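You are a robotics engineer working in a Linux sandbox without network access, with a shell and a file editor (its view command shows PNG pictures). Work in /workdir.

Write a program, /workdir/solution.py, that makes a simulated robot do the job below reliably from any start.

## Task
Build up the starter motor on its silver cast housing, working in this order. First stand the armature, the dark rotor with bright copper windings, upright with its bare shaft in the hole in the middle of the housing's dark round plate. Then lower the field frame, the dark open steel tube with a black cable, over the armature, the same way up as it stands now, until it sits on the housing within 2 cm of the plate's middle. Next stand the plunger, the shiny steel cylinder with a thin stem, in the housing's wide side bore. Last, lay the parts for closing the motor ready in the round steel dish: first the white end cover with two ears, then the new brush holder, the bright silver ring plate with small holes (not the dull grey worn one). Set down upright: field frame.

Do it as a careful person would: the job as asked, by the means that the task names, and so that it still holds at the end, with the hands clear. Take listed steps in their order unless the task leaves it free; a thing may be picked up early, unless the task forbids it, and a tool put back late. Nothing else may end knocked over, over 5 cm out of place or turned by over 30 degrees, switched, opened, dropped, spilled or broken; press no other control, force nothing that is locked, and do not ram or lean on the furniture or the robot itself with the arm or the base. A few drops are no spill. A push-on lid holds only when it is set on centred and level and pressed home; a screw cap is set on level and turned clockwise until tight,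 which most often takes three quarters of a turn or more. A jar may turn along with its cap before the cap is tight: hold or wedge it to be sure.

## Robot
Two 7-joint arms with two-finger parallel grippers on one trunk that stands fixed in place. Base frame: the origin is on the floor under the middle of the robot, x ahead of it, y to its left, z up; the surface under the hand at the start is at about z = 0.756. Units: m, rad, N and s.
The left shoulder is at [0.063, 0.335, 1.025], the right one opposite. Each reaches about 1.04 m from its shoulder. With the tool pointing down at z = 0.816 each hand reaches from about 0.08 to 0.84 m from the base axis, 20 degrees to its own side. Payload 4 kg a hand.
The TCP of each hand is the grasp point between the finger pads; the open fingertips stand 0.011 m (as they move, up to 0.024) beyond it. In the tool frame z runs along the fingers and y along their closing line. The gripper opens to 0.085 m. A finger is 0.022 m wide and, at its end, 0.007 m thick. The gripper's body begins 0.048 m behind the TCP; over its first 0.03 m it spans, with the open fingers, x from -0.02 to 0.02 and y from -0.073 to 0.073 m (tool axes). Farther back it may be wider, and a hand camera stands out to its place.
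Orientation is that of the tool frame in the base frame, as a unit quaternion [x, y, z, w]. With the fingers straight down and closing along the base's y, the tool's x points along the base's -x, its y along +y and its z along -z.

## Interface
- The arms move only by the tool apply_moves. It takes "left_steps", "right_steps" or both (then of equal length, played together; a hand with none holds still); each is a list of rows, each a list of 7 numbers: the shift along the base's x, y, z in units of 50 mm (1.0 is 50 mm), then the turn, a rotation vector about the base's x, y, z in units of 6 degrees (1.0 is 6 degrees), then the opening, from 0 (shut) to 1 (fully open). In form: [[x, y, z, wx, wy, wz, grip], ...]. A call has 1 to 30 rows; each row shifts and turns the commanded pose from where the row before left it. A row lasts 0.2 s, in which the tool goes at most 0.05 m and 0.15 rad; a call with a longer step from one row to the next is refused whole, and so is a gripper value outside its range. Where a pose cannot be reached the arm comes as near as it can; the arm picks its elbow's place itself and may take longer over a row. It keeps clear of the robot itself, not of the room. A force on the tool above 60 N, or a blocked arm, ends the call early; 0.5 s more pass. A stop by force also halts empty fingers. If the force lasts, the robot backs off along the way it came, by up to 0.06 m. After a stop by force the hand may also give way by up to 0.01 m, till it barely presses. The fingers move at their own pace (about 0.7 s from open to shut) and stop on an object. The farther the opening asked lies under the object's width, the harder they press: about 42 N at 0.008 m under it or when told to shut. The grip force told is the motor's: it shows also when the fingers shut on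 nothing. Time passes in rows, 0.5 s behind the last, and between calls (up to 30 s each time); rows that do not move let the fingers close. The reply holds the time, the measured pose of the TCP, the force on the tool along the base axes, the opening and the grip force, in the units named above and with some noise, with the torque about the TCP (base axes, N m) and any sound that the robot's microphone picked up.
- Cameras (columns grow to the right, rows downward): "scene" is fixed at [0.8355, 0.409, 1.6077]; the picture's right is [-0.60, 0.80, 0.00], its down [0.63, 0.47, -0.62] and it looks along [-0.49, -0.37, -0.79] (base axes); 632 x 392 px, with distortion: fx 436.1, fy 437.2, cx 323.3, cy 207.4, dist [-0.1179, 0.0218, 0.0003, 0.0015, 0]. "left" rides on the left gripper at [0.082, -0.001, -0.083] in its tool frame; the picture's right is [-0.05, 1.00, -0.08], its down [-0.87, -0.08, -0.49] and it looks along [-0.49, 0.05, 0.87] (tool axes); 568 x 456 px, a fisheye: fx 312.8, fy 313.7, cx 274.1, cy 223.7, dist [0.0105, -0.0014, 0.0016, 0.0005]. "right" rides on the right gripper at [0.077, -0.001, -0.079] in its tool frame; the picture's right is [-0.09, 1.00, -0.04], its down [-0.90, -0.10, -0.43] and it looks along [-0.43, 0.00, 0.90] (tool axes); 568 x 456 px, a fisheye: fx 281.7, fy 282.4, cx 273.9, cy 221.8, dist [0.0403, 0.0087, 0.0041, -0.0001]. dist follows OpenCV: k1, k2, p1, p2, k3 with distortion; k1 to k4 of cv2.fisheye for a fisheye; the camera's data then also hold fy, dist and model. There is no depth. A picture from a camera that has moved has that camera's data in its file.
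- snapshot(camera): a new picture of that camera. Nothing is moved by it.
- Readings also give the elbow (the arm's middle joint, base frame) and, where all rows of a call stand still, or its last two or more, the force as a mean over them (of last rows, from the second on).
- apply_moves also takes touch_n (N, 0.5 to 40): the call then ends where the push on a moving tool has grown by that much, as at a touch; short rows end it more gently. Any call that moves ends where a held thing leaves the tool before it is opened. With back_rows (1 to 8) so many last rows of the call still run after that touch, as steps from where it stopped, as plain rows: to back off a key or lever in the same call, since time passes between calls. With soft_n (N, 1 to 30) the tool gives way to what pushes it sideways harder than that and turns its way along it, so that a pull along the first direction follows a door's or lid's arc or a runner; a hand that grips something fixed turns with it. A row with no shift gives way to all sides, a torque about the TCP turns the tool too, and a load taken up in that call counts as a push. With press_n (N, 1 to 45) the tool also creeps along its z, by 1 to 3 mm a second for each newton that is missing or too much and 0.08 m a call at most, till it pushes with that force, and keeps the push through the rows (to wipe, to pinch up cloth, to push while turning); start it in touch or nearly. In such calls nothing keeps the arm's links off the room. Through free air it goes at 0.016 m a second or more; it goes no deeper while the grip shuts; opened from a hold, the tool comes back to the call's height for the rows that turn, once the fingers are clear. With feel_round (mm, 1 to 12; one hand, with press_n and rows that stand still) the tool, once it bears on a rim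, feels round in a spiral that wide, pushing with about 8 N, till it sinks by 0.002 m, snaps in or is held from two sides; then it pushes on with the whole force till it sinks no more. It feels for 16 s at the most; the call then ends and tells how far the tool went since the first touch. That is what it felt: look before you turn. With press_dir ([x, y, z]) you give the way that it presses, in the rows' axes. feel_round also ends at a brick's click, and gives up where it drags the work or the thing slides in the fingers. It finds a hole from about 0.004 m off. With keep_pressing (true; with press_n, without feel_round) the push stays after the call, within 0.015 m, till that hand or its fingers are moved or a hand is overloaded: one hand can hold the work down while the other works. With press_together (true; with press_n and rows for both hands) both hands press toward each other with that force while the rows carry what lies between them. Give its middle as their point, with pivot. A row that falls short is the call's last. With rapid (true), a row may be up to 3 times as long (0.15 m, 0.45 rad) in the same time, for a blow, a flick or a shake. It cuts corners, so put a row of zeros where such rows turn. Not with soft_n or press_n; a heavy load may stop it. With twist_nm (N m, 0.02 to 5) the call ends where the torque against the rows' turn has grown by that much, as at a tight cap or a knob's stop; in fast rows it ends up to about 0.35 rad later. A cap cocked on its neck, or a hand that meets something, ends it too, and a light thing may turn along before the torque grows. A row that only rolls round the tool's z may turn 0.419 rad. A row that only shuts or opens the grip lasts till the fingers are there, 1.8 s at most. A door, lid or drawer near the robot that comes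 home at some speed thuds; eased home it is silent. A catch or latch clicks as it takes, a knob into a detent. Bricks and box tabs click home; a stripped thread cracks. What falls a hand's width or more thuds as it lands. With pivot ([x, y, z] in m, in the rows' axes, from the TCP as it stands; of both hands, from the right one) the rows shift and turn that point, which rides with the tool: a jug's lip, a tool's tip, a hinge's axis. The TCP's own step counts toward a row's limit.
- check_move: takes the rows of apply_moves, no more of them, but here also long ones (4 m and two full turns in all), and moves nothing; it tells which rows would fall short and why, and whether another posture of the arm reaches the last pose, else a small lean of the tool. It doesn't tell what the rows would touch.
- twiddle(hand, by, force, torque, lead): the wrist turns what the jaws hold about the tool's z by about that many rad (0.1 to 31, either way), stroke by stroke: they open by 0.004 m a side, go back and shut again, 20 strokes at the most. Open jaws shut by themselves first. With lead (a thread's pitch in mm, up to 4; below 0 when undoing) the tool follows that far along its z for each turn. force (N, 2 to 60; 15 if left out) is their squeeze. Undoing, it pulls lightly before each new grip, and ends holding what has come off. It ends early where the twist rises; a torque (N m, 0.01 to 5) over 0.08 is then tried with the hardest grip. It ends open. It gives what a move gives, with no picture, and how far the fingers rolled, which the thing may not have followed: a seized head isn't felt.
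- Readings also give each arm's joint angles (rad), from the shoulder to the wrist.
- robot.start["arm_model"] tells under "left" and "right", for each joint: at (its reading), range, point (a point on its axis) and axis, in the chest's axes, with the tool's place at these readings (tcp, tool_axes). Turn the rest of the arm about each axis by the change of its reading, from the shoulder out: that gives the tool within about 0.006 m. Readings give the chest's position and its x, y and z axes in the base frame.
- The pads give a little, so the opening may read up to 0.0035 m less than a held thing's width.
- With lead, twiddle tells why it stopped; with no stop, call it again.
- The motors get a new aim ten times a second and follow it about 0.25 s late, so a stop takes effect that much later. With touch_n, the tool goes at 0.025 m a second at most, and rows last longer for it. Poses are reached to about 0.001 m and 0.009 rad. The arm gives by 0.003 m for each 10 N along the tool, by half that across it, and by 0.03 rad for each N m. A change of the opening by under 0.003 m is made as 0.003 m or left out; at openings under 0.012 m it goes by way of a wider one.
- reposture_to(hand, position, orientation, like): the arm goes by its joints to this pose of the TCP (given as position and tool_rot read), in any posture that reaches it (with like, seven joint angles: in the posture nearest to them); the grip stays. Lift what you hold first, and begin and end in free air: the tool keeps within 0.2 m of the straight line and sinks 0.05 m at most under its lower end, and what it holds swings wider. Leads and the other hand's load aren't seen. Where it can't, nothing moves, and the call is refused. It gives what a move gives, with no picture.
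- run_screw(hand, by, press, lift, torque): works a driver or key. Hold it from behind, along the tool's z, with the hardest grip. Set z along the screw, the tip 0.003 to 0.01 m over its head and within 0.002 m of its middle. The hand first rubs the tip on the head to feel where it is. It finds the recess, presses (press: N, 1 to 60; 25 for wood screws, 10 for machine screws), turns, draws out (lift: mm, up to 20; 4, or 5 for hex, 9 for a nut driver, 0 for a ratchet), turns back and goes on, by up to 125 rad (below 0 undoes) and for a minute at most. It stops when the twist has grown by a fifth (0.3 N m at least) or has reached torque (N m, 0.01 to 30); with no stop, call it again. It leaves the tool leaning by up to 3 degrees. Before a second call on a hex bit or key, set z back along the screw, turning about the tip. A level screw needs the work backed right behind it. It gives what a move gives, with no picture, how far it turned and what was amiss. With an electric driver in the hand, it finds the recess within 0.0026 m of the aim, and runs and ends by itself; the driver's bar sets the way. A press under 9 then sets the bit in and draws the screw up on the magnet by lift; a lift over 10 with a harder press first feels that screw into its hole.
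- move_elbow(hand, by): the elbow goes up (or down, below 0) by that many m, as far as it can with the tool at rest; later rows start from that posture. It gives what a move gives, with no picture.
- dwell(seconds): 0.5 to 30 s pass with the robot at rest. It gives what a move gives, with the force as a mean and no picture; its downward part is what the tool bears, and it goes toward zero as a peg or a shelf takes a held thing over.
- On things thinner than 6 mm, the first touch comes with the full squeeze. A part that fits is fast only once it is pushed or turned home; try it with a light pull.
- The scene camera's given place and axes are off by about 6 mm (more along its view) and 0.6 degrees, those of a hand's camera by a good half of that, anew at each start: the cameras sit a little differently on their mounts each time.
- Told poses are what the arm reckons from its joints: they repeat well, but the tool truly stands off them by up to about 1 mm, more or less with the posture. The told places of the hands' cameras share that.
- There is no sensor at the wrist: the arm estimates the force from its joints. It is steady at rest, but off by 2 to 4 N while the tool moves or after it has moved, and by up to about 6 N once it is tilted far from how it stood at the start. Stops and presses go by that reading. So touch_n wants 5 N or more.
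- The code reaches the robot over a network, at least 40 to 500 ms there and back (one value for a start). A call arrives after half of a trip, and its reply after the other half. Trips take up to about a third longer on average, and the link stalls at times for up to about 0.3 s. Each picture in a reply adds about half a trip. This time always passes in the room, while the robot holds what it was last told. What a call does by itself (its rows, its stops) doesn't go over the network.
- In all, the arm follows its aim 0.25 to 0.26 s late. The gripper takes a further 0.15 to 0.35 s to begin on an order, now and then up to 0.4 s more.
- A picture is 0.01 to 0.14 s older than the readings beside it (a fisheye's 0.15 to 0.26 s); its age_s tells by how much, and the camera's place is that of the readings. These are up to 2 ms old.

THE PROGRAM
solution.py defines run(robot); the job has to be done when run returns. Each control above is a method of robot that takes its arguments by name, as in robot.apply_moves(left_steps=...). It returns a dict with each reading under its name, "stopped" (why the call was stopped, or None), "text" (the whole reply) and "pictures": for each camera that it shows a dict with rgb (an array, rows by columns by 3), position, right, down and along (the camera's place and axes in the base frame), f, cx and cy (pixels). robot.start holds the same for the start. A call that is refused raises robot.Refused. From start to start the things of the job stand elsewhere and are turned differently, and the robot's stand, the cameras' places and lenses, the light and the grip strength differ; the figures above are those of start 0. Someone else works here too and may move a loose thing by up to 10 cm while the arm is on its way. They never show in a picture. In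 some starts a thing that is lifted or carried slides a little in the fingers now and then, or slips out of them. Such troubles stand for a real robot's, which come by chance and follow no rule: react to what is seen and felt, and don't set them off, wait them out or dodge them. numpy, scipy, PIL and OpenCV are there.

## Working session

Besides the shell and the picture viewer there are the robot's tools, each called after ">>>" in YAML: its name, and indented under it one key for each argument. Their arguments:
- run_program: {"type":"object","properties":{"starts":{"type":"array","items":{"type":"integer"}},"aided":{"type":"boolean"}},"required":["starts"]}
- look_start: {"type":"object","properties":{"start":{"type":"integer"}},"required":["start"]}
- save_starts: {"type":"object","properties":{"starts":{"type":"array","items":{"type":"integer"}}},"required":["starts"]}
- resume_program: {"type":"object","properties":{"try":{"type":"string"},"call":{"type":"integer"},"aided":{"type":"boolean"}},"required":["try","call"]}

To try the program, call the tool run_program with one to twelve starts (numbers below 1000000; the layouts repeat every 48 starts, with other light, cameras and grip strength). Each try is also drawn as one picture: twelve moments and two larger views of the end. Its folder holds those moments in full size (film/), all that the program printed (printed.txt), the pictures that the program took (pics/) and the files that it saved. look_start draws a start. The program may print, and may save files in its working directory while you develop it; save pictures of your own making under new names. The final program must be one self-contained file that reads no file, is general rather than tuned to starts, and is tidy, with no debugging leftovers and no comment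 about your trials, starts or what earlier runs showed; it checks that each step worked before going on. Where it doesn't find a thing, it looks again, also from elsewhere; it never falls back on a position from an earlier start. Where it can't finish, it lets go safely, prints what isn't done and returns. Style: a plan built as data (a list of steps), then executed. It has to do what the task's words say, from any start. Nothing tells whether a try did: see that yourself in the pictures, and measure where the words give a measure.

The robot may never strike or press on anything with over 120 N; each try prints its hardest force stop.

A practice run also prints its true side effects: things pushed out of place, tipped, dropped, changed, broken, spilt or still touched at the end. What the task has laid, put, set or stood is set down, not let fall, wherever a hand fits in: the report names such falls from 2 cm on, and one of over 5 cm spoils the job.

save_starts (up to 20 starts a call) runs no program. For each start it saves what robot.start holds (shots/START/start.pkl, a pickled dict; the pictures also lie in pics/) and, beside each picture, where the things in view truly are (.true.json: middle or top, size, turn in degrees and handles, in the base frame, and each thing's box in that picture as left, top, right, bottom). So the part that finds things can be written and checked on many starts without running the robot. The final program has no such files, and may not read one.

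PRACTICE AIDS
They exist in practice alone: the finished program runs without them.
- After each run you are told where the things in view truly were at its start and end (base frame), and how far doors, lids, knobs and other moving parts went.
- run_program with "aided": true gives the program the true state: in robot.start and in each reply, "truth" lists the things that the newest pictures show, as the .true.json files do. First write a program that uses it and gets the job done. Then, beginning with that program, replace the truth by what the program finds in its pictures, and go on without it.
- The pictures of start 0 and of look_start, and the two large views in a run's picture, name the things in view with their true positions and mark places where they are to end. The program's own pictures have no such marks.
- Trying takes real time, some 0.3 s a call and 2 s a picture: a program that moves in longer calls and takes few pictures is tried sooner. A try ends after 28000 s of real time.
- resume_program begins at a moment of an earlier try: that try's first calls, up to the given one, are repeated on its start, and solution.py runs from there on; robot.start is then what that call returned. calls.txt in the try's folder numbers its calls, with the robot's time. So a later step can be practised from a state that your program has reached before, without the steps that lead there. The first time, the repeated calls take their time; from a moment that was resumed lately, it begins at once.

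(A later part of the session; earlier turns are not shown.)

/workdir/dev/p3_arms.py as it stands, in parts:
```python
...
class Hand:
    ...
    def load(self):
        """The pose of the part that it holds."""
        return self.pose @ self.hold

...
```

```bash
cd /workdir/dev; head -c 28000 p4_job.py
```

```text
# ---------------------------------------------------------------- the plan

ALL_ROUND = tuple(range(0, 360, 15))


@dataclass(frozen=True)
class Grip:
    """A way to take a part, in mm and degrees.

    The fingers cross the part's axis at height, where it is width across, and reach depth beyond it.
    They lean from its axis by pitch and may come from any of the sides round it; cost ranks the grips.
    """
    height: float
    width: float
    depth: float
    pitch: float = 0
    sides: tuple = ALL_ROUND
    cost: float = 0

    @property
    def opening(self):
        return min((self.width + 28) * MM, Hand.OPEN)

    def fits(self, width):
        return abs(width / MM - self.width) < 4

    def tool(self, side):
        """The tool's pose in the part's frame."""
        crossing = Pose(self.height * MM * UP, attitude(side, self.pitch))
        return Pose(crossing.along(self.depth * MM - fingertip_reach(self.width * MM)), crossing.axes)


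@dataclass(frozen=True)
class Step:
    """One part to be brought to its seat, in mm and degrees.

    level, aside, tip: its foot's height above the bench, its distance from the seat's axis and its lean at rest
    spins: how it may be turned about its own axis there
    stroke: from how far above that it is lowered
    proud: how far above its rest it may stop; else it feels round by spiral, or is lifted and shifted by nudge
    slack, play: how far it may be off and lean once it is let go
    close_fit: whether the other hand has to watch
    pilot: the piece of it that has to find a hole first
    fork: the thing from which two prongs come that it has to be balanced between
    snag: the thing that may stand on its cable
    """
    words: str
    part: Shape
    seat: Shape
    grips: tuple
    level: float
    stroke: float
    proud: float
    nudge: float
    slack: float
    play: float
    aside: float = 0
    tip: float = 0
    spins: tuple = ALL_ROUND
    spiral: float = 0
    close_fit: bool = False
    pilot: Shape = None
    fork: Shape = None
    snag: Shape = None

    def postures(self):
        """The ways in which the part may be turned at its goal, as poses in that goal's frame."""
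        faces = [Pose(0 * UP)] + ([Pose(self.part.height * UP, attitude(0))] if self.part.flips else [])
        return [face @ Pose(0 * UP, turn(UP, spin)) for face in faces for spin in self.spins]

    def goal(self, places, posture):
        seat = places[self.seat].at
        across = Pose(seat, turn(UP, bearing(places[self.fork].at - seat) if self.fork else -60))
        return across @ Pose(np.array([self.aside, 0, self.level]) * MM, turn([0, 1, 0], self.tip)) @ posture

    def goal_near(self, places, pose):
        """The goal with the part turned as little as can be from this pose."""
        goal = max((self.goal(places, posture) for posture in self.postures()), key=lambda goal: goal.z @ pose.z)
        return Pose(goal.at, swing(pose.z, goal.z) @ pose.axes)

    def error(self, places):
        """How far the part is off its goal, as a multiple of what is allowed."""
        pose = places[self.part]
        goal = self.goal_near(places, pose)
        return max(length(pose.at - goal.at) / MM / self.slack, angle_between(pose.z, goal.z) / self.play)


PLAN = [
    Step("stand the armature in the hole of the housing's plate", ARMATURE, PLATE,
         grips=(Grip(184, 31.6, 10), Grip(185, 31.6, 7, -25, cost=2),
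                Grip(118, 57, 14, -55, cost=3), Grip(118, 57, 14, -75, cost=3)),
         level=40, stroke=48, proud=4.5, nudge=0.6, slack=12, play=6, close_fit=True, pilot=SHAFT),
    Step("lower the field frame over the armature", FRAME, PLATE,
         grips=(Grip(105, 77, 10, -48, (*range(-50, 51, 10), *range(160, 201, 10))),
                Grip(116, 77, 10, -33, (*range(-40, 41, 10), *range(140, 221, 10)), cost=1)),
         level=82, stroke=180, proud=3, nudge=1, slack=15, play=8, spiral=4, close_fit=True, snag=COVER),
    Step("stand the plunger in the side bore", PLUNGER, BORE,
         grips=tuple(Grip(71, 22.6, depth, way * pitch, (0, 180), cost=0.5 * (way > 0))
                     for depth, pitch in ((1.4, 45), (3, 55), (4.6, 65), (6.2, 75)) for way in (-1, 1)),
         level=18.5, stroke=68, proud=4, nudge=1, slack=8, play=8, spins=(0, 180), close_fit=True, fork=PLATE),
    Step("lay the end cover in the dish", COVER, DISH,
         grips=(Grip(31, 36, 6, 0, (0, 90, 180, 270)), Grip(33, 36, 2.5, -20, cost=1), Grip(33, 36, 1.5, -35, cost=1.5)),
         level=14, stroke=45, proud=6, nudge=3, slack=12, play=8, aside=-21,
         spins=(75, 90, 105, 255, 270, 285)),
    Step("lay the new brush holder in the dish", HOLDER, DISH,
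         grips=(Grip(17, 73.5, 13), Grip(17, 73.5, 9, -25, cost=2), Grip(7, 73.5, 7, 180, (0, 90, 180, 270))),
         level=36, stroke=45, proud=12, nudge=3, slack=18, play=28, aside=22, tip=32),
]

SURVEY = [(0.42, 0.20, 1.08, 140, 0), (0.58, 0.06, 1.06, 90, -25), (0.66, 0.15, 1.18, 10, -35),
          (0.50, 0.15, 1.06, 10, 0), (0.58, 0.42, 1.08, -10, -25), (0.50, 0.45, 1.09, -70, 5),
          (0.45, 0.30, 1.07, -130, 10)]
HOVER = 0.065 * UP
HEADROOM = 25  # mm, for a part that slides or swings in the fingers while it is carried
NUDGES = [size * heading(137.5 * count) for count, size in enumerate((0, 1, 1, 1, 1.5, 1.5, 2, 2))]
ATTEMPTS = 6


# ---------------------------------------------------------------- doing it

class Job:
    """Carries out the steps with both hands."""

    def __init__(self, robot):
        readings = dict(robot.start)
        self.hands = left, right = Hand(robot, "left", readings), Hand(robot, "right", readings)
        left.other, right.other = right, left
        self.scene = Scene(self.hands)
        self.tried = []  # tool poses at which the fingers have gone for a part before

    def travel(self, hand, goal, onward=(), least=0.005):
        """Takes the hand to goal, if a way is free and it can go onward from there; tells whether it did."""
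        route = self.scene.route(hand, goal, least)
        if not route or not hand.reaches(*route, *onward):
            return False
        hand.go(*route, speed=0.1 if hand.part else 0.22)
        return True

    def withdraw(self, *hands):
        for hand in sorted(hands, key=lambda hand: -hand.pose.at[2]):
            if not hand.at_home:
                self.travel(hand, hand.home, least=-0.015)
                hand.unwind()

    # Looking

    def survey(self):
        """Looks the bench over with both hands, calibrates their cameras and finds the things."""
        scene, views = self.scene, []
        for hand in self.hands:
            self.withdraw(hand.other)
            for x, y, z, yaw, pitch in SURVEY:
                hand.go(Pose(np.array([x, hand.sign * y, z]), attitude(-hand.sign * yaw, pitch)), speed=0.24)
                views.append(hand.look())
        offsets, points = adjust_bundle(views)
        for view, offset in zip(views, offsets):
            view.pose = view.told @ small_motion(offset)
        for hand in self.hands:
            hand.correction = small_motion(offsets[[view.side == hand.side for view in views]].mean(0))
        heights = points[np.abs(points[:, 2] - np.median(points[:, 2])) < 0.004, 2]
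        scene.bench = np.median(heights)
        scene.pail = find_pail(views, scene.bench)
        chart = Chart(views, *WORK_AREA)
        for shape in SHAPES:
            scene.spot(shape, chart)
        levels = [fit(shape, pose, views, LEVEL, scene.others(shape))[0].at[2]
                  for shape, pose in scene.places.items() if pose.z[2] > 0.9]
        lift = np.median([scene.bench, *levels]) - scene.bench
        scene.bench += lift
        for shape, pose in scene.others():
            scene.note(shape, fit(shape, pose.shifted(lift * UP), views, on_bench(pose), scene.others(shape))[0])

    def watch(self, hand, target, ways, taken=()):
        """Brings the camera, if it can, to see target well: along one of the level ways, unlike the views taken."""
        options, patch = [], target + 0.02 * heading(np.arange(0, 360, 60))
        for yaw, pitch, distance in product(range(0, 360, 30), (-85, -70, -55, -40, 0, 20), (0.26, 0.32, 0.4, 0.5)):
            pose = hand.aiming(target, attitude(yaw, pitch), distance)
            cost = self.scene.cost(hand, pose, Hand.OPEN)
            if cost < np.inf and pose.at[2] > self.scene.bench + 0.17 and self.scene.room(hand, pose) > 0.025:
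                camera = pose @ hand.mount
                blocked = np.any([hidden(*thing, patch, camera.at) for thing in self.scene.places.items()], 0)
                askew = min(length(camera.z - unit(way - UP)) for way in ways)
                cost += sum(5 for view in taken if length(view.pose.at - camera.at) < 0.12)
                options.append((cost + 8 * distance + 4 * askew ** 2 + 4 * blocked.mean(), pose))
        hand.opening = Hand.OPEN
        for _, pose in sorted(options, key=lambda option: option[0])[:12]:
            if self.travel(hand, pose):
                return

    def search(self, shape, loose=()):
        """Looks for a missing thing: where it was last, then round about."""
        scene, free = self.scene, [hand for hand in self.hands if not hand.part]
        last = scene.missed[shape].along(shape.height / 2)[:2] if shape in scene.missed else np.mean(WORK_AREA, 0)
        patches = sorted(product((0.42, 0.68, 0.9), np.linspace(-0.54, 0.54, 5)), key=lambda at: length(at - last))
        for middle in np.array([last, *patches[:8 if shape in scene.missed else None]]):
            hand, views = min(free, key=lambda hand: length(hand.shoulder[:2] - middle)), []
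            self.withdraw(*(other for other in free if other is not hand))
            for way in heading(bearing(hand.shoulder[:2] - middle) + np.array([-90, 0, 90])):
                self.watch(hand, np.append(middle, scene.bench + 0.05), [0.6 * way], views)
                views.append(hand.look())
            if scene.spot(shape, Chart(views, middle - 0.24, middle + 0.24), loose):
                return
        raise Trouble(f"the {shape.name} is nowhere to be seen")

    def confirm(self, shape, views):
        """Makes sure that the thing is still where it was noted, and notes its place more exactly."""
        before = self.scene.places[shape]
        pose, share = fit(shape, before, views, on_bench(before), self.scene.others(shape))
        if share < LIKELY:
            self.scene.forget(*(HOUSING if shape in HOUSING else [shape]))
            raise Trouble(f"the {shape.name} is not where it was")
        self.scene.note(shape, pose)

    def views_of(self, shape):
        """New views from the hands that are at work, brought in line with where this thing is noted."""
        views = [hand.look() for hand in self.hands if not hand.at_home]
        self.scene.anchor(views, shape)
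        return views

    def measure_hold(self, hand, views):
        """Finds how the part sits in the fingers now: it may have slid or swung between them."""
        tool, part = hand.pose, hand.load
        swings = np.degrees(0.012 / hand.part.height) * np.arange(-6, 7)
        found = []
        for slide, angle in product((0, 0.006, 0.012, 0.018), np.unique(swings.clip(-30, 30))):
            start = part.turned(turn(tool.axes[:, 1], angle), tool.at).shifted(-slide * UP)
            pose, share = fit(hand.part, start, views, PINCHED, self.scene.others(hand.part), tool.axes)
            found.append((share - 4 * length(pose.at - part.at), pose))
        share, pose = max(found, key=lambda item: item[0])
        if share > LIKELY:
            hand.hold = tool.inverse() @ pose

    def seatings(self, step):
        """The poses that the part may have taken in its seat."""
        goal = step.goal_near(self.scene.places, self.scene.missed.get(step.part, Pose(0 * UP)))
        shifts = [] if step.close_fit else 0.007 * heading(np.arange(0, 360, 60))
        poses = leanings(goal, goal.along(step.part.height / 4), (7, 14))
        return [pose.shifted(shift) for pose in poses for shift in (0, *shifts)]

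    # Choosing

    def placings(self, step, hand, hold, opening):
        """The postures in which the hand can bring the part, held so, to its seat; the best first."""
        scene, options = self.scene, []
        later = [scene.places[shape].along(shape.height / 2)[:2] for other in PLAN[PLAN.index(step) + 1:]
                 for shape in (other.part, other.seat) if shape in scene.places and shape is not step.seat]
        skip = (step.part,) if step.close_fit else (step.part, step.seat)
        for posture in step.postures():
            goal = step.goal(scene.places, posture)
            tool = goal @ hold.inverse()
            cost = scene.cost(hand, tool, opening, skip, 0.75 * step.part.weight)
            if cost < np.inf and hand.strain(tool.shifted((step.stroke + HEADROOM) * MM * UP)).max() < 1:
                cost += 12 * tool.axes[2, 1] ** 2
                if later and step.part.lumps:
                    overhang = cdist(later, goal.balls(step.part.lumps)[:, :2]).min(1)
                    cost += 12 * np.sum(np.maximum(1 - overhang / 0.13, 0) ** 2)
                options.append((cost, posture))
        return sorted(options, key=lambda option: option[0])

    def grips(self, step):
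        """Hand, grip, tool pose on the part and posture at its seat, for all ways to do the step; the best first."""
        place, options = self.scene.places[step.part], []
        for hand, grip in product(self.hands, step.grips):
            for tool in map(grip.tool, grip.sides):
                cost = grip.cost + self.scene.cost(hand, place @ tool, grip.opening, (step.part,), step.part.weight)
                cost += sum(3 for pose in self.tried if pose.near(place @ tool, 0.02, 12))
                if cost < np.inf and hand.strain((place @ tool).shifted(HOVER)).max() < 1:
                    options += [(cost + more, hand, grip, tool, posture)
                                for more, posture in self.placings(step, hand, tool.inverse(), grip.opening)[:3]]
        return [option[1:] for option in sorted(options, key=lambda option: option[0])]

    # Handling

    def approach(self, step):
        """Brings a hand to above the part; gives the hand, its grip and the tool's pose on the part."""
        self.withdraw(*self.hands)
        for hand, grip, tool, posture in self.grips(step)[:30]:
            take, put = self.scene.places[step.part] @ tool, step.goal(self.scene.places, posture) @ tool
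            hover, hand.opening = take.shifted(HOVER), grip.opening
            if self.travel(hand, hover, onward=(take, hover, put.shifted(step.stroke * MM * UP), put)):
                return hand, grip, tool
        raise Trouble(f"neither hand can take the {step.part.name} where it is")

    def take(self, step):
        hand, grip, tool = self.approach(step)
        self.confirm(step.part, [hand.look()])
        goal, hand.grip = self.scene.places[step.part] @ tool, grip
        self.tried.append(goal)
        self.scene.forget(step.part)
        hand.go(goal.shifted(0.75 * HOVER), speed=0.06)
        if hand.feel(goal, force=10):
            raise Trouble(f"the fingers met something on their way to the {step.part.name}")
        hand.go(goal, speed=0.02)
        hand.set_opening((grip.width + 6) * MM)
        hand.set_opening((grip.width - 15) * MM)
        if not grip.fits(hand.width):
            raise Trouble(f"the fingers did not close on the {step.part.name}")
        hand.hold = hand.pose.inverse() @ self.scene.missed[step.part]
        hand.go(hand.pose.shifted(0.03 * UP), speed=0.025)
        hand.part, hand.source = step.part, self.scene.missed.pop(step.part)
        if not hand.holds:
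            raise Trouble(f"the {step.part.name} did not come along")
        return hand

    def centre(self, hand, goal, tolerance):
        """Brings the foot of the held part to goal, correcting what the arm misses by."""
        hand.go(goal @ hand.hold.inverse(), speed=0.04)
        for _ in range(5):
            miss = (goal.at - hand.load.at) * [1, 1, 0]
            if length(miss) < tolerance:
                break
            hand.go(hand.pose.shifted(miss), speed=0.02)

    def sight(self, step, hand):
        """Measures anew where the seat is and how the part is held over it."""
        views = [hand.look()] + ([hand.other.look()] if step.close_fit else [])
        self.confirm(step.seat, views)
        self.scene.anchor(views, step.seat)
        self.measure_hold(hand, views)
        if step.pilot:
            axes = turn(UP, bearing(hand.load.at - views[1].pose.at))
            pose, share = fit(step.pilot, hand.load, views[1:], SIDEWAYS, self.scene.others(step.part), axes)
            if share > LIKELY:
                hand.hold = hand.pose.inverse() @ pose

    def line_up(self, step, hand, posture):
        """Brings the held part to straight above its goal, by sight; gives that goal.

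        A part that keeps swinging back when it is righted is left as it hangs.
        """
        for righting in (True, True, False):
            self.sight(step, hand)
            goal, part = step.goal(self.scene.places, posture), hand.load
            over = Pose(goal.at + step.stroke * MM * UP, goal.axes if righting else part.axes)
            if hand.feel(over @ hand.hold.inverse(), force=12):  # it hangs lower in the fingers than it seemed
                hand.hold = hand.pose.inverse() @ hand.load.at_height(over.at[2] - 6 * MM)
            self.centre(hand, over, 0.5 * MM if step.close_fit else MM)
            if part.near(goal.at_height(part.at[2]), 0.005, 1.5 if step.close_fit else 4):
                break
        return goal

    def bring(self, step, hand):
        """Carries the held part to above its seat; gives the posture that it has there."""
        for _, posture in self.placings(step, hand, hand.hold, hand.grip.opening):
            tool = step.goal(self.scene.places, posture) @ hand.hold.inverse()
            if self.travel(hand, tool.shifted((step.stroke + HEADROOM) * MM * UP), onward=[tool]):
                if not hand.grip.fits(hand.width):
                    break
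                hand.claims = [tool, tool.shifted(HOVER)]
                return posture
        self.set_back(hand)
        raise Trouble(f"the {step.part.name} could not be brought to the {step.seat.name} as it was held")

    def lower(self, hand, level):
        """Lowers the held part till it rests; gives how far its foot is above level then."""
        for above, speed in ((6 * MM, 0.02), (-14 * MM, 0.006)):
            way = hand.load.at[2] - level - above
            if way > 0 and hand.feel(hand.pose.shifted(-way * UP), 6, speed):
                return hand.load.at[2] - level
        raise Trouble(f"the {hand.part.name} finds nothing to rest on")

    def lean_in(self, hand, over):
        """Finds the hole under a held shaft: leant, so that its low edge dips in and the hole's wall centres it.

        It leans and slides along the fingers' closing line, the one way in which it cannot swing between them.
        """
        ways = heading(bearing(hand.pose.axes[:, 1]) + np.array([0, 180]))
        leans = [(way, over.turned(turn(np.cross(UP, way), 11), over.at).shifted(-2.5 * MM * way)) for way in ways]
        way, leant = min(leans, key=lambda lean: self.scene.cost(hand, lean[1] @ hand.hold.inverse(), hand.width))
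        self.centre(hand, leant, 0.5 * MM)
        hand.feel(hand.pose.shifted(-12 * MM * UP), 6, speed=0.006)
        hand.go(hand.pose.shifted(7 * MM * way), speed=0.006)
        hand.go(over.at_height(hand.load.at[2] - MM) @ hand.hold.inverse(), speed=0.03)

    def put(self, step, hand):
        posture = self.bring(step, hand)
        goal = step.goal(self.scene.places, posture)
        if step.close_fit:
            self.watch(hand.other, (hand.load.at + goal.at) / 2, np.outer((1, -1), hand.pose.axes[:, 1]))
        for tries, nudge in enumerate(NUDGES):
            outside = hand.load.at[2] > goal.at[2] + 0.85 * step.stroke * MM
            if outside:
                goal = self.line_up(step, hand, posture)
            else:
                self.measure_hold(hand, self.views_of(step.seat))
            axes = hand.load.axes if outside or tries % 3 else goal.axes
            aim = Pose(goal.at + step.nudge * MM * nudge, axes).at_height(hand.load.at[2])
            if outside and step.pilot:
                self.lean_in(hand, aim)
            elif tries:
                self.centre(hand, aim, 0.5 * MM)
            enough = step.proud * (1 if tries < 5 else 2.5) * MM
            if enough < self.lower(hand, goal.at[2]) < 0.01 and step.spiral:
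                hand.spiral(step.spiral)
            if hand.load.at[2] < goal.at[2] + enough:
                return
            hand.go(hand.pose.shifted(8 * MM * UP), speed=0.02)
        raise Trouble(f"the {step.part.name} does not go down into its seat")

    def balance(self, step, hand):
        """Sets the part down anew till it stays up between eased fingers, each time more to where it sank."""
        squeeze, across = hand.opening, hand.pose.axes[:, 1]
        goal = step.goal_near(self.scene.places, hand.load)
        for _ in range(10):
            self.centre(hand, goal.shifted(6 * MM * UP), 0.4 * MM)
            self.lower(hand, goal.at[2])
            before = hand.look()
            hand.set_opening(hand.width + 7 * MM, rows=9)
            sag = before.drift(hand.look(), hand.load.along(0.8 * step.part.height), step.part.radius) @ across
            if abs(sag) < 2.2 * MM:
                return
            hand.set_opening(squeeze)
            goal = goal.shifted(((hand.load.at - goal.at) @ across / 2 + 0.7 * MM * np.sign(sag)) * across)

    def release(self, hand):
        """Opens the fingers, first by a little, and lifts them clear."""
        if hand.part:
            self.scene.missed[hand.part] = hand.load
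        opening = np.clip(hand.width + 0.02, hand.grip.opening, Hand.OPEN)
        hand.part, hand.grip, hand.claims = None, None, []
        hand.set_opening(min(hand.width + 0.004, opening - 0.004))
        hand.set_opening(opening)
        hand.go(hand.pose.shifted(HOVER), speed=0.06)

    def set_back(self, hand):
        """Sets the held part down where it came from."""
        self.withdraw(hand.other)
        self.travel(hand, (hand.source @ hand.hold.inverse()).shifted(HOVER), least=-0.015)
        self.lower(hand, hand.source.at[2])
        self.release(hand)

    def unsnag(self, step):
        """Sets the snag a little aside if it stands on the part's cable, which would carry it off."""
        cable = self.scene.places[step.part].balls(step.part.lumps)[:, :3]
        away = min((self.scene.places[step.snag].at - cable) * [1, 1, 0], key=length)
        if length(away) < step.snag.radius + 0.008:
            hand = self.take(next(other for other in PLAN if other.part is step.snag))
            hand.source = hand.source.shifted((step.snag.radius + 0.02) * unit(away) - away)
            self.set_back(hand)
            self.search(step.snag)

    def find(self, step):
        """Finds whatever has gone missing."""
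        held = [hand.part for hand in self.hands]
        for shape in (*HOUSING, *self.scene.missed, step.seat):
            if shape is not step.part and shape not in self.scene.places:
                self.search(shape)
        if step.part not in (*self.scene.places, *held):
            self.search(step.part, self.seatings(step))

    def attempt(self, step):
        self.withdraw(*(hand for hand in self.hands if not hand.part))
        if step.snag and step.part in self.scene.places:
            self.unsnag(step)
        hand = next((hand for hand in self.hands if hand.part), None) or self.take(step)
        self.put(step, hand)
        if step.fork:
            self.balance(step, hand)
        self.release(hand)
        self.scene.settle(step.part, self.views_of(step.seat), loose=self.seatings(step), least=LIKELY)

    def carry_out(self, step):
        """Works at the step till the part is neatly in its seat or, after some attempts, in it at all."""
        for count in range(ATTEMPTS + 1):
            try:
                self.find(step)
                if step.part in self.scene.places and step.error(self.scene.places) < (1 if count < 3 else 3):
                    self.scene.seats[step.part] = step.seat
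                    return
                if count < ATTEMPTS:
                    self.attempt(step)
            except Trouble as trouble:
                print(f"{step.words}: {trouble}")
                for hand in self.hands:
                    if hand.grip and not hand.holds:
                        self.release(hand)
                    elif hand.part and hand.part is not step.part:
                        self.set_back(hand)
        raise Trouble(f"it did not work in {ATTEMPTS} attempts")

    def clear(self):
        """Sets down what is still held and takes the hands away."""
        for hand in self.hands:
            if hand.part:
                self.set_back(hand)
        self.withdraw(*self.hands)


def run(robot):
    job, open_steps = Job(robot), list(PLAN)
    try:
        job.survey()
        while open_steps:
            job.carry_out(open_steps[0])
            print("done:", open_steps.pop(0).words)
    except Trouble as trouble:
        print("giving up:", trouble)
    try:
        job.clear()
    except Trouble as trouble:
        print("the hands are not clear:", trouble)
    for step in open_steps:
        print("not done:", step.words)
```

```bash
cd /workdir/dev; tail -c +28001 p4_job.py; cat p9_debug.py; cat build.sh resume.sh x_resume.py
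```

```text
# ---- development logging
import pickle, time as _time, traceback
np.set_printoptions(precision=1, suppress=True, linewidth=200)
_LOG = open('log.txt', 'w'); _D = {'views': [], 'job': None}
def _log(*a):
    j = _D['job']; print(f"{j.hands[0].readings['t']:6.1f}" if j else '', *a, file=_LOG, flush=True)
def _p(p): return f"{p.at*1000} z{p.z*57.3} x{bearing(p.axes[:,0]):.0f}"
_N = {'armature': 'armature', 'field frame': 'field frame', 'plunger': 'solenoid plunger', 'end cover': 'end cover', 'brush holder': 'brush holder', 'dish': 'steel parts dish', 'housing': 'field frame seat', 'side bore': 'drive housing'}
def _truth(*shapes):
    T = {t['name']: t for t in _D['job'].hands[0].readings.get('truth', [])}
    for s in shapes:
        if _N[s.name] in T: _log('      TRUTH', *[v for k, v in T[_N[s.name]].items() if k in ('name', 'centre', 'top', 'yaw', 'tilt', 'foot_top_z')])
def _wrap(owner, name, after=None, before=None):
    f = getattr(owner, name, None) if owner else globals().get(name)
    if f is None: return
    def g(*a, **k):
        if before: before(*a, **k)
        t = _time.process_time(); r = f(*a, **k); _D['dt'] = _time.process_time() - t
        if after: after(r, *a, **k)
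        return r
    setattr(owner, name, g) if owner else globals().__setitem__(name, g)
_FITS = []
def _shares(shape):
    s = sorted((round(q, 2) for sh, q in _FITS if sh is shape), reverse=True)[:6]; _FITS.clear(); return s
def _look(v, h):
    v.n = len(_D['views']); j = _D['job']
    _D['views'].append((v, {s.name: (p.at, p.axes) for s, p in j.scene.others()}))
    _log('   look', v.n, h.side)
def _play(r, h, rows, **k):
    snd = [h.readings.pop(x) for x in list(h.readings) if 'sound' in x or 'heard' in x]
    _log('      ', h.side[0], len(rows), 'T' if k else ' ', _p(h.pose), 'F', h.read('wrist_force'), f'w{h.width*1000:.1f} e{length(h.joints(h.pose)[0]-h.read("elbow"))*100:.0f}/{(h.read("elbow")[2]-.756)*100:.0f}', ('foot ' + _p(h.pose @ h.hold)) if h.part else '', ('touch' if 'as was asked' in r else r) if r else '', *snd)
_wrap(Job, '__init__', lambda r, j, robot: _D.update(job=j))
_wrap(None, 'fit', lambda r, sh, *a, **k: _FITS.append((sh, r[1])))
_wrap(None, 'adjust_bundle', lambda r, V: _log('bundle', len(r[1]), r[0][:7].mean(0)*1000, r[0][7:].mean(0)*1000))
_wrap(Hand, 'look', _look)
_wrap(View, 'drift', lambda r, *a: (_log('   drift', r * 1000), _truth(PLUNGER)))
_wrap(Hand, 'play', _play)
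_wrap(Hand, 'reaches', lambda r, h, *g: r or _log('   NOREACH', h.side, _p(g[-1]), h.strain(g[-1])*100, _D['why'][:260]))
_wrap(Scene, 'route', lambda r, s, h, g, *a: r or _log('   NOROUTE', h.side, _p(g)))
_wrap(Job, 'survey', lambda r, j: _log('bench', j.scene.bench))
_wrap(Job, 'search', None, lambda j, sh, *a: _log('SEARCH', sh.name))
_wrap(Job, 'confirm', lambda r, j, sh, *a: (_log('   confirm', sh.name, _shares(sh), (j.scene.places[sh].at - _D['b'].at)*1000), _truth(sh)), lambda j, sh, *a: (_FITS.clear(), _D.update(b=j.scene.places[sh])))
_wrap(Job, 'measure_hold', lambda r, j, h, v: (_log('   hold', _p(_D['b']), '->', _p(h.hold), _shares(h.part)), _truth(h.part)), lambda j, h, v: (_FITS.clear(), _D.update(b=h.hold)))
_wrap(Job, 'sight', lambda r, j, st, h: st.pilot and _log('   pilot', h.load.at*1000 - (h.pose @ _D['h']).at*1000, _shares(SHAFT), 'seat', j.scene.places[PLATE].at*1000))
_wrap(Job, 'measure_hold', lambda r, j, h, v: _D.update(h=h.hold))
_wrap(Hand, 'unwind', lambda r, h: _log('   look unwind', h.side, _D['q'].astype(int), np.degrees(h.read('joint angles')).astype(int)), lambda h: _D.update(q=np.degrees(h.read('joint angles'))))
_wrap(Scene, 'settle', lambda r, s, sh, *a, **k: (_log('settle', sh.name, r and _p(s.places[sh]), _shares(sh), f"{_D['dt']:.1f}s"), _truth(sh)), lambda *a, **k: _FITS.clear())
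_wrap(Step, 'error', lambda r, st, pl: r < 6 and _log('ERROR', st.part.name, round(r, 2)))
def _save(j, st):
    n = PLAN.index(st); _log('STEP', n, st.part.name, 'call', _D['calls'])
    pickle.dump(dict(bench=j.scene.bench, free=j.scene.free, places={s.name: (p.at, p.axes) for s, p in j.scene.others()}, corr=[(h.correction.at, h.correction.axes) for h in j.hands], model=j.hands[0].readings['arm_model'], t=j.hands[0].readings['t']), open(f'state{n}.pkl', 'wb'))
_wrap(Job, 'carry_out', None, _save)
_wrap(Job, 'approach', lambda r, j, st: _log('GRIP', st.part.name, r[0].side, r[1].height, r[1].pitch, _p(j.scene.places[st.part] @ r[2]), f"{_D['dt']:.1f}s"))
_wrap(Trouble, '__init__', lambda r, e, *a: _log('TROUBLE', *a, *[h.load.at * 1000 for h in _D['job'].hands if h.part], [round(q, 2) for _, q in _FITS[-1:]]))
_run = run
class _Counted:
    def __init__(s, r): s._r = r; _D['calls'] = 0
    def __getattr__(s, n):
        f = getattr(s._r, n)
        if n in ('start', 'Refused'): return f
        def g(**k): _D['calls'] += 1; r = f(**k); _D['why'] = ' '.join(str(r.get('text')).split()); return r
        return g
def run(robot):
    try:
        _run(_Counted(robot))
    except Exception:
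        _log(traceback.format_exc()); print(traceback.format_exc()[-600:])
    finally:
        _log('END')
        pickle.dump({'bench': _D['job'].scene.bench, 'views': [(v.side, v.pose.at, v.pose.axes, np.packbits(v.clear > .5), pl) for v, pl in _D['views']]}, open('views.pkl', 'wb'))
#!/bin/sh
cd /workdir/dev
cat p1_core.py p2_vision.py p3_arms.py p4_job.py $1 $2 > /workdir/solution.py
python3 -c "exec(open('/workdir/solution.py').read().split('# ---- development')[0])" && wc -l /workdir/solution.py
#!/bin/sh
# resume.sh RUN step laststep
cd /workdir/dev; ./build.sh p9_debug.py x_resume.py; echo "_STATE, _LAST = '/workdir/runs/$1/state$2.pkl', $3" >> ../solution.py; grep "STEP $2" ../runs/$1/log.txt

def _resume(robot):
    S = pickle.load(open(_STATE, 'rb')); n = int(_STATE[-5])
    robot.start['arm_model'] = S['model']
    robot.start['pictures'] = {s: robot.snapshot(camera=s)['pictures'][s] for s in ('left','right')}
    by = {s.name: s for s in SHAPES}
    def survey(j):
        j.scene.bench, j.scene.free = S['bench'], S['free']
        j.scene.places = {by[k]: Pose(*p) for k, p in S['places'].items()}
        for h, c in zip(j.hands, S['corr']): h.correction = Pose(*c)
        _log('bench', j.scene.bench)
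    Job.survey = survey
    del PLAN[_LAST + 1:]
    _run0(robot)
_run0, _run = _run, _resume
```

```bash
cd /workdir/dev; cat x_piv.py; cat lib.py; cat common.py; cat mock.py; cat sum.sh moves.sh; cat ed.py
```

```text
def _run(robot):
    S = pickle.load(open('/workdir/runs/038_start120/state0.pkl', 'rb'))
    robot.start['arm_model'] = S['model']
    robot.start['pictures'] = {c: robot.snapshot(camera=c)['pictures'][c] for c in ('left', 'right')}
    job = Job(robot); hand = job.hands[1]; b = job.scene.bench = S['bench']
    hand.correction = Pose(*S['corr'][1])
    def tr():
        r = robot.snapshot(camera='scene')
        print([(t['centre'], t['tilt'], t['foot_top_z']) for t in r['truth'] if t['name'] == 'armature'], hand.pose.at * 1000, hand.width, hand.read('wrist_force'), hand.read('grip_force'))
    d = heading(37); foot = np.array([.642, -.428, b + .0285]) - .1055 * d
    place = Pose(foot, turn(UP, 37) @ turn([0, 1, 0], 90))
    g = Grip(186, 31.6, 8, -88)
    tool = min((place @ g.tool(s) for s in (-35, 35)), key=lambda p: p.z[1]); side = 35 if np.allclose(tool.at, (place @ g.tool(35)).at) else -35
    print(_p(tool))
    hand.opening = 0.046
    hand.go(Pose(tool.along(-0.08), tool.axes).at_height(1.0), Pose(tool.along(-0.08), tool.axes))
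    print(hand.feel(tool, 10)); hand.go(tool, speed=0.02)
    hand.set_opening(0.037); hand.set_opening(0.016); tr()
    for a0, a1 in ((12, 25), (25, 45), (45, 60), (60, 75), (75, 90)):
        way = [place.turned(turn(np.cross(d, UP), a), place.at).at_height(b + max(0.0285 * np.cos(np.radians(a)) - 0.072 * np.sin(np.radians(a)), 0.007 * np.cos(np.radians(a))))
               @ Grip(186, 31.6, 8, -88 + a * 88 / 90).tool(side * min(1, (90 - a) / 65)) for a in np.linspace(a0, a1, 4)[1:]]
        hand.go(*way, speed=0.05); tr()
    hand.go(hand.pose.shifted(0.04 * UP), speed=0.03); tr()
    robot.dwell(seconds=5); tr()
from common import *
exec(''.join(open(f'/workdir/dev/{n}.py').read() for n in('p1_core','p2_vision','p3_arms','p4_job')))
import time,sys
np.set_printoptions(precision=1,suppress=True,linewidth=200)
BY={s.name:s for s in SHAPES}
def rundir(run): return '/workdir/runs/'+run if '_' in str(run) else glob.glob(f'/workdir/runs/{int(run):03d}_*')[0]
def picfile(f,corr=None):
    side=f[:-4].split('_')[-1]
    p=json.load(open(f[:-4]+'.json'));p['rgb']=cv2.imread(f)[...,::-1]
    return View(p,side,corr[side] if corr else None)
def pic(run,n,corr=None): return picfile(glob.glob(f'{rundir(run)}/pics/{n:03d}_*.png')[0],corr)
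def views(run,sel=None):
    d=rundir(run);D=pickle.load(open(d+'/views.pkl','rb'))
    F=sorted((f for f in glob.glob(d+'/pics/*.png') if not os.path.basename(f).startswith('000_')),key=lambda f:int(os.path.basename(f).split('_')[0]));out=[]
    F=[f for f in F if 'scene' not in f][-len(D['views']):]
    for n in (range(len(D['views'])) if sel is None else sel):
        side,at,axes,bits,pl=D['views'][n];v=picfile(F[n]);assert v.side==side
        v.pose=Pose(at,axes);v.clear=np.unpackbits(bits)[:v.clear.size].reshape(v.clear.shape).astype(np.float32);v.places={BY[k]:Pose(*p) for k,p in pl.items()};v.n=n;v.bench=D['bench'];out.append(v)
    return out
def P_(p): return f"{p.at*1000} z{p.z*57.3} x{bearing(p.axes[:,0]):.0f}"
def overlay(v,items,k=3,half=None,others=(),gam=.7,at=None):
    im=cv2.resize((255*(v.rgb/255)**gam*(1-(1-v.clear[...,None])*[0,.25,.25])).astype(np.uint8),None,fx=k,fy=k,interpolation=cv2.INTER_CUBIC)
    for sh,pose in items:
        pts,_,_,tone=outline(sh,pose,v.pose.at);ok=in_sight(pts,v,[*items,*others])
        for p,t in zip(v.project(pts)[ok],tone[ok]): cv2.circle(im,tuple(np.round((p+.5)*k-.5).astype(int).tolist()),1 if k>1 else 0,{1:(0,255,0),-1:(255,0,0),0:(0,200,255)}[int(t)],-1)
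    if half:
        c=np.round(v.project(items[0][1].along(items[0][0].height*.6) if at is None else at)*k).astype(int);im=np.pad(im,((half*k,)*2,(half*k,)*2,(0,0)));c=np.clip(c,0,[v.rgb.shape[1]*k,v.rgb.shape[0]*k]);im=im[c[1]:c[1]+2*half*k,c[0]:c[0]+2*half*k].copy()
    cv2.putText(im,f"{getattr(v,'n','')} {v.side}",(5,16),0,.5,(255,255,0),2)
    return im
import pickle, json, glob, os, numpy as np, cv2
def load(s):
    return pickle.load(open(f'/workdir/shots/{s}/start.pkl','rb'))
def truth(s):
    d={}
    for c in ('scene','left','right'):
        for t in json.load(open(f'/workdir/shots/{s}/pics/000_{c}.true.json'))['things']:
            d.setdefault(t['name'],dict(t))
            if 'box' in t: d[t['name']]['box_'+c]=t['box']
    return d
def save(name,img):
    cv2.imwrite('/workdir/view/'+name,cv2.cvtColor(np.ascontiguousarray(img).astype(np.uint8),cv2.COLOR_RGB2BGR))
def tile(ims,n):
    h=max(i.shape[0] for i in ims); w=max(i.shape[1] for i in ims)
    rows=(len(ims)+n-1)//n
    out=np.zeros((rows*h,n*w,3),np.uint8)
    for k,i in enumerate(ims):
        if i.ndim==2: i=np.dstack([i]*3)
        out[k//n*h:k//n*h+i.shape[0],k%n*w:k%n*w+i.shape[1]]=i
    return out
from lib import *
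class Robot:
    class Refused(Exception): pass
    def __init__(s,start): s.start=start;s.r={k:v for k,v in start.items() if k!='pictures'}
    def check_move(s,**k): return {}
    reposture_to=check_move
    def apply_moves(s,left_steps=None,right_steps=None,**k):
        side='left' if left_steps else 'right'
        for row in left_steps or right_steps:
            assert length(row[:3])<=1 and length(row[3:6])*6<=8.59,row
            s.r[side+'_position']=np.array(s.r[side+'_position'])+.05*np.array(row[:3])
            s.r[side+'_tool_rot']=(Rotation.from_rotvec(np.array(row[3:6])*6,degrees=True)*Rotation.from_quat(s.r[side+'_tool_rot'])).as_quat()
            s.r[side+'_gripper_width']=min(row[6]*.085+.004,.085);s.r['t']+=.2
        h=s.hands[side=='right'];s.r[side+'_elbow']=h.joints(Pose(s.r[side+'_position'],Rotation.from_quat(s.r[side+'_tool_rot']).as_matrix()))[0]
        return dict(s.r,stopped=None)
def world(s):
    T=truth(s)
    if s+48<60:
        for k,v in truth(s+48).items(): T.setdefault(k,v)
    job=Job(Robot(load(s)));job.hands[0].robot.hands=job.hands;sc=job.scene;b=sc.bench=T['drive housing']['foot_top_z'][0]
    at=lambda n:np.array([*T[n].get('centre',T[n].get('top'))[:2],b])
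    hy=T['drive housing']['yaw']
    pl=at('drive housing')+.0496*heading(hy+21.6)
    sc.note(PLATE,Pose(pl));sc.note(BORE,Pose(pl+.115*heading(hy+202.2)))
    fy=T['field frame']['yaw'];f=at('field frame')-.009*heading(fy)
    cy=fy-24
    sc.note(FRAME,Pose(f,turn(UP,cy)));sc.note(ARMATURE,Pose(at('armature')))
    sc.note(COVER,Pose(at('end cover'),turn(UP,T['end cover']['yaw'])));sc.note(HOLDER,Pose(at('brush holder')))
    sc.note(DISH,Pose(at('steel parts dish') if 'steel parts dish' in T else np.array([.37,.42,b])))
    ax=turn(UP,T['solenoid plunger']['yaw']+90)@turn([0,1,0],-90)
    sc.note(PLUNGER,Pose(at('solenoid plunger')+.0113*UP-.05*ax[:,2],ax))
    for h in job.hands: h.look=lambda:None
    V=[View(load(s)['pictures'][c],c) for c in ('scene','left')]
    V[0].rays=lambda px,v=V[0]:unit(np.column_stack([cv2.undistortPoints(px[:,None].astype(float),np.array([[v.focal[0],0,v.middle[0]],[0,v.focal[1],v.middle[1]],[0,0,1]]),v.dist)[:,0],np.ones(len(px))]))
    sc.pail=find_pail(V,b)
    return job
def desc(p): return f"{bearing(p.axes[:,0]):4.0f}/{angle_between(p.z,-UP):2.0f}"
if __name__=='__main__':
  for s in map(int,sys.argv[1:]):
    if 'drive housing' not in truth(s): continue
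    job=world(s);sc=job.scene;out=f'{s:2d} p{(sc.pail[1]-sc.pail[2])*100:.0f} c{(length(sc.pail[:2]-sc.places[COVER].at[:2])-sc.pail[2])*100:.0f} d{(length(sc.pail[:2]-sc.places[DISH].at[:2])-sc.pail[2])*100:.0f}';t0=time.time()
    for h in job.hands: h.go(h.home)
    try:
        for st in PLAN:
            job.withdraw(*job.hands)
            h,g,tool=job.approach(st);p=sc.places[st.part]@tool
            c=sc.cost(h,p,g.opening,(st.part,),st.part.weight);h.opening=g.opening
            h.go(p);h.part,h.hold,h.grip=st.part,tool.inverse(),g;sc.places.pop(st.part);h.set_opening(g.width*MM)
            c2,spin=job.placings(st,h,h.hold,g.opening)[0];goal=st.goal(sc.places,spin)
            out+=f" | {h.side[0]}{g.pitch:3d} {desc(p)} {c:.1f}>{desc(goal@tool)} {c2:.1f}"
            if st.part is FRAME: out+=f" c{bearing(goal.axes[:,0]):4.0f} t{h.strain(p,16.5)[3]*35.5:.0f}/{h.strain(goal@tool,16.5)[3]*35.5:.0f}"
            assert job.travel(h,(goal@tool).shifted((st.stroke+HEADROOM)*MM*UP));h.claims=[goal@tool,(goal@tool).shifted(HOVER)]
            if st.close_fit:
                job.watch(h.other,(h.load.at+goal.at)/2,np.outer((1,-1),h.pose.axes[:,1]));out+=f" w{desc(h.other.pose)}"
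            h.go(goal@tool)
            if st.close_fit: out+=f" g{sc.room(h.other,h.other.pose)*100:.0f}"
            job.release(h);sc.note(st.part,goal)
        job.withdraw(*job.hands)
    except Trouble as e: out+=' TROUBLE '+str(e)
    print(out,f'{time.time()-t0:.0f}s',flush=True)
def restore(run,n):
    s=int(run.split('start')[1]);S=pickle.load(open(f'{rundir(run)}/state{n}.pkl','rb'))
    job=Job(Robot(load(s%48)));job.hands[0].robot.hands=job.hands;sc=job.scene
    sc.bench,sc.free,sc.places=S['bench'],S['free'],{BY[k]:Pose(*p) for k,p in S['places'].items()}
    for h in job.hands: h.look=lambda:None;h.go(h.home)
    return job
#!/bin/sh
# sum.sh RUN_startS : key lines
grep -v '^ *[0-9.]* *[lr] ' /workdir/runs/$1/log.txt | awk '/bench/{p=1} p' | grep -v "look${2:-\\|TRUTH}" | sed 's/  */ /g; s/\[ /[/g' | cut -c1-150
#!/bin/sh
# moves.sh RUN t0 t1
awk -v a=$2 -v b=$3 '$1>=a && $1<=b' /workdir/runs/$1/log.txt | sed 's/  */ /g; s/\[ /[/g; s/ \([lr] [0-9]* T*\) *\[.* F\(.*foot\)/ \1 F\2/' | cut -c1-150
def sub(f,*pairs):
    s=open('/workdir/dev/'+f).read()
    for a,b in zip(pairs[::2],pairs[1::2]):
        if isinstance(a,tuple):
            assert s.count(a[0])==1,(s.count(a[0]),a[0]);i=s.index(a[0]);j=s.index(a[1],i) if a[1] else len(s);s=s[:i]+b+s[j:]
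        else:
            assert s.count(a)==1,(s.count(a),a);s=s.replace(a,b)
    open('/workdir/dev/'+f,'w').write(s)
```

```bash
cd /workdir/dev; cat t20.py; echo ------; cat t19.py; python3 -c "
import pickle
L=pickle.load(open('lying.pkl','rb'))
for l in L: print(l)
" | grep -v 033_ | head -40; ls ../runs | tail -30
```

```text
from lib import *
import re
cases=[]
for d in sorted(glob.glob('/workdir/runs/0*/log.txt')):
    run=d.split('/')[-2]
    if run[:3]<'027': continue
    L=open(d).read().split('\n');looks=[];srch=False
    for i,l in enumerate(L):
        if 'SEARCH' in l: srch='armature' in l
        if 'GRIP' in l: srch=False
        if m:=re.search(r'look (\d+)',l): looks.append(int(m[1]))
        if srch and 'settle armature' in l and 'TRUTH' in L[i+1]:
            n=[float(x) for x in re.findall(r'-?[\d.]+',L[i+1])];cases.append((run,looks[-3:],np.array(n[1:4]),n[4],n[5],'False' not in l))
pickle.dump(cases,open('lying.pkl','wb'))
for c in cases: print(c[0],c[1],c[2]*1000,*c[3:])
------
from lib import *
for run in '038_start120 036_start110 036_start113 038_start127 035_start105 027_start3 028_start37 038_start125'.split():
    V=views(run,range(14));b=V[0].bench;c=Chart(V,*WORK_AREA);res=[]
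    mk=lambda r,t,h,w=1.5:Shape('tin',rims=((r,h,1),(r-t,h,-1)),walls=((r-w,5,80,-1),),solids=((r-1,0,h,r-t),),marks=((r,h,1),(r-5,h,-1),(r-1,40,-1),(r-1,15,-1)))
    p=c.standing(mk(54,4,88),b,6)[0]
    for r,t,h,w in product((53,54,55),(4,5.5),(87,89),(1.5,3)):
        q,s=fit(mk(r,t,h,w),p,V,STANDING);res.append((round(s,2),r,t,h,w))
    res.sort(reverse=True);print(run,*res[:4])
('027_start21', [15, 16, 17], array([ 0.409, -0.453,  0.867]), -149.0, 0.0, True)
('027_start3', [15, 16, 17], array([ 0.486, -0.228,  0.864]), 6.0, 0.0, True)
('028_start42', [15, 16, 17], array([ 0.582, -0.322,  0.868]), 117.0, 0.0, True)
('034_start20', [1, 2, 3], array([ 0.568, -0.269,  0.813]), -168.0, 114.0, True)
('035_start103', [15, 16, 17], array([ 0.505, -0.396,  0.873]), -60.0, 0.0, True)
('038_start120', [15, 16, 17], array([ 0.642, -0.428,  0.784]), 127.0, 90.0, False)
('038_start120', [18, 19, 20], array([ 0.642, -0.428,  0.784]), 127.0, 90.0, False)
('038_start120', [21, 22, 23], array([ 0.642, -0.428,  0.784]), 127.0, 90.0, False)
('038_start120', [24, 25, 26], array([ 0.642, -0.428,  0.784]), 127.0, 90.0, False)
('038_start120', [27, 28, 29], array([ 0.642, -0.428,  0.784]), 127.0, 90.0, False)
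('038_start120', [30, 31, 32], array([ 0.642, -0.428,  0.784]), 127.0, 90.0, True)
('038_start120', [34, 35, 36], array([ 0.642, -0.428,  0.784]), 127.0, 90.0, True)
('038_start120', [38, 39, 40], array([ 0.633, -0.417,  0.784]), 127.0, 90.0, True)
('038_start120', [42, 43, 44], array([ 0.631, -0.415,  0.784]), 127.0, 90.0, False)
('038_start120', [45, 46, 47], array([ 0.631, -0.415,  0.784]), 127.0, 90.0, True)
('038_start120', [49, 50, 51], array([ 0.631, -0.415,  0.784]), 127.0, 90.0, False)
('038_start120', [52, 53, 54], array([ 0.631, -0.415,  0.784]), 127.0, 90.0, True)
('038_start125', [17, 18, 19], array([ 0.532, -0.29 ,  0.873]), 31.0, 0.0, True)
('038_start125', [23, 24, 25], array([ 0.53 , -0.292,  0.873]), 31.0, 0.0, True)
034_start20
035_start100
035_start102
035_start103
035_start105
035_start106
035_start107
035_start97
035_start98
036_start108
036_start110
036_start111
036_start113
036_start114
036_start115
036_start119
036_start58
037_start110
038_start120
038_start121
038_start123
038_start124
038_start125
038_start126
038_start127
038_start128
039_start120
040_start120
041_start120
042_start120
```

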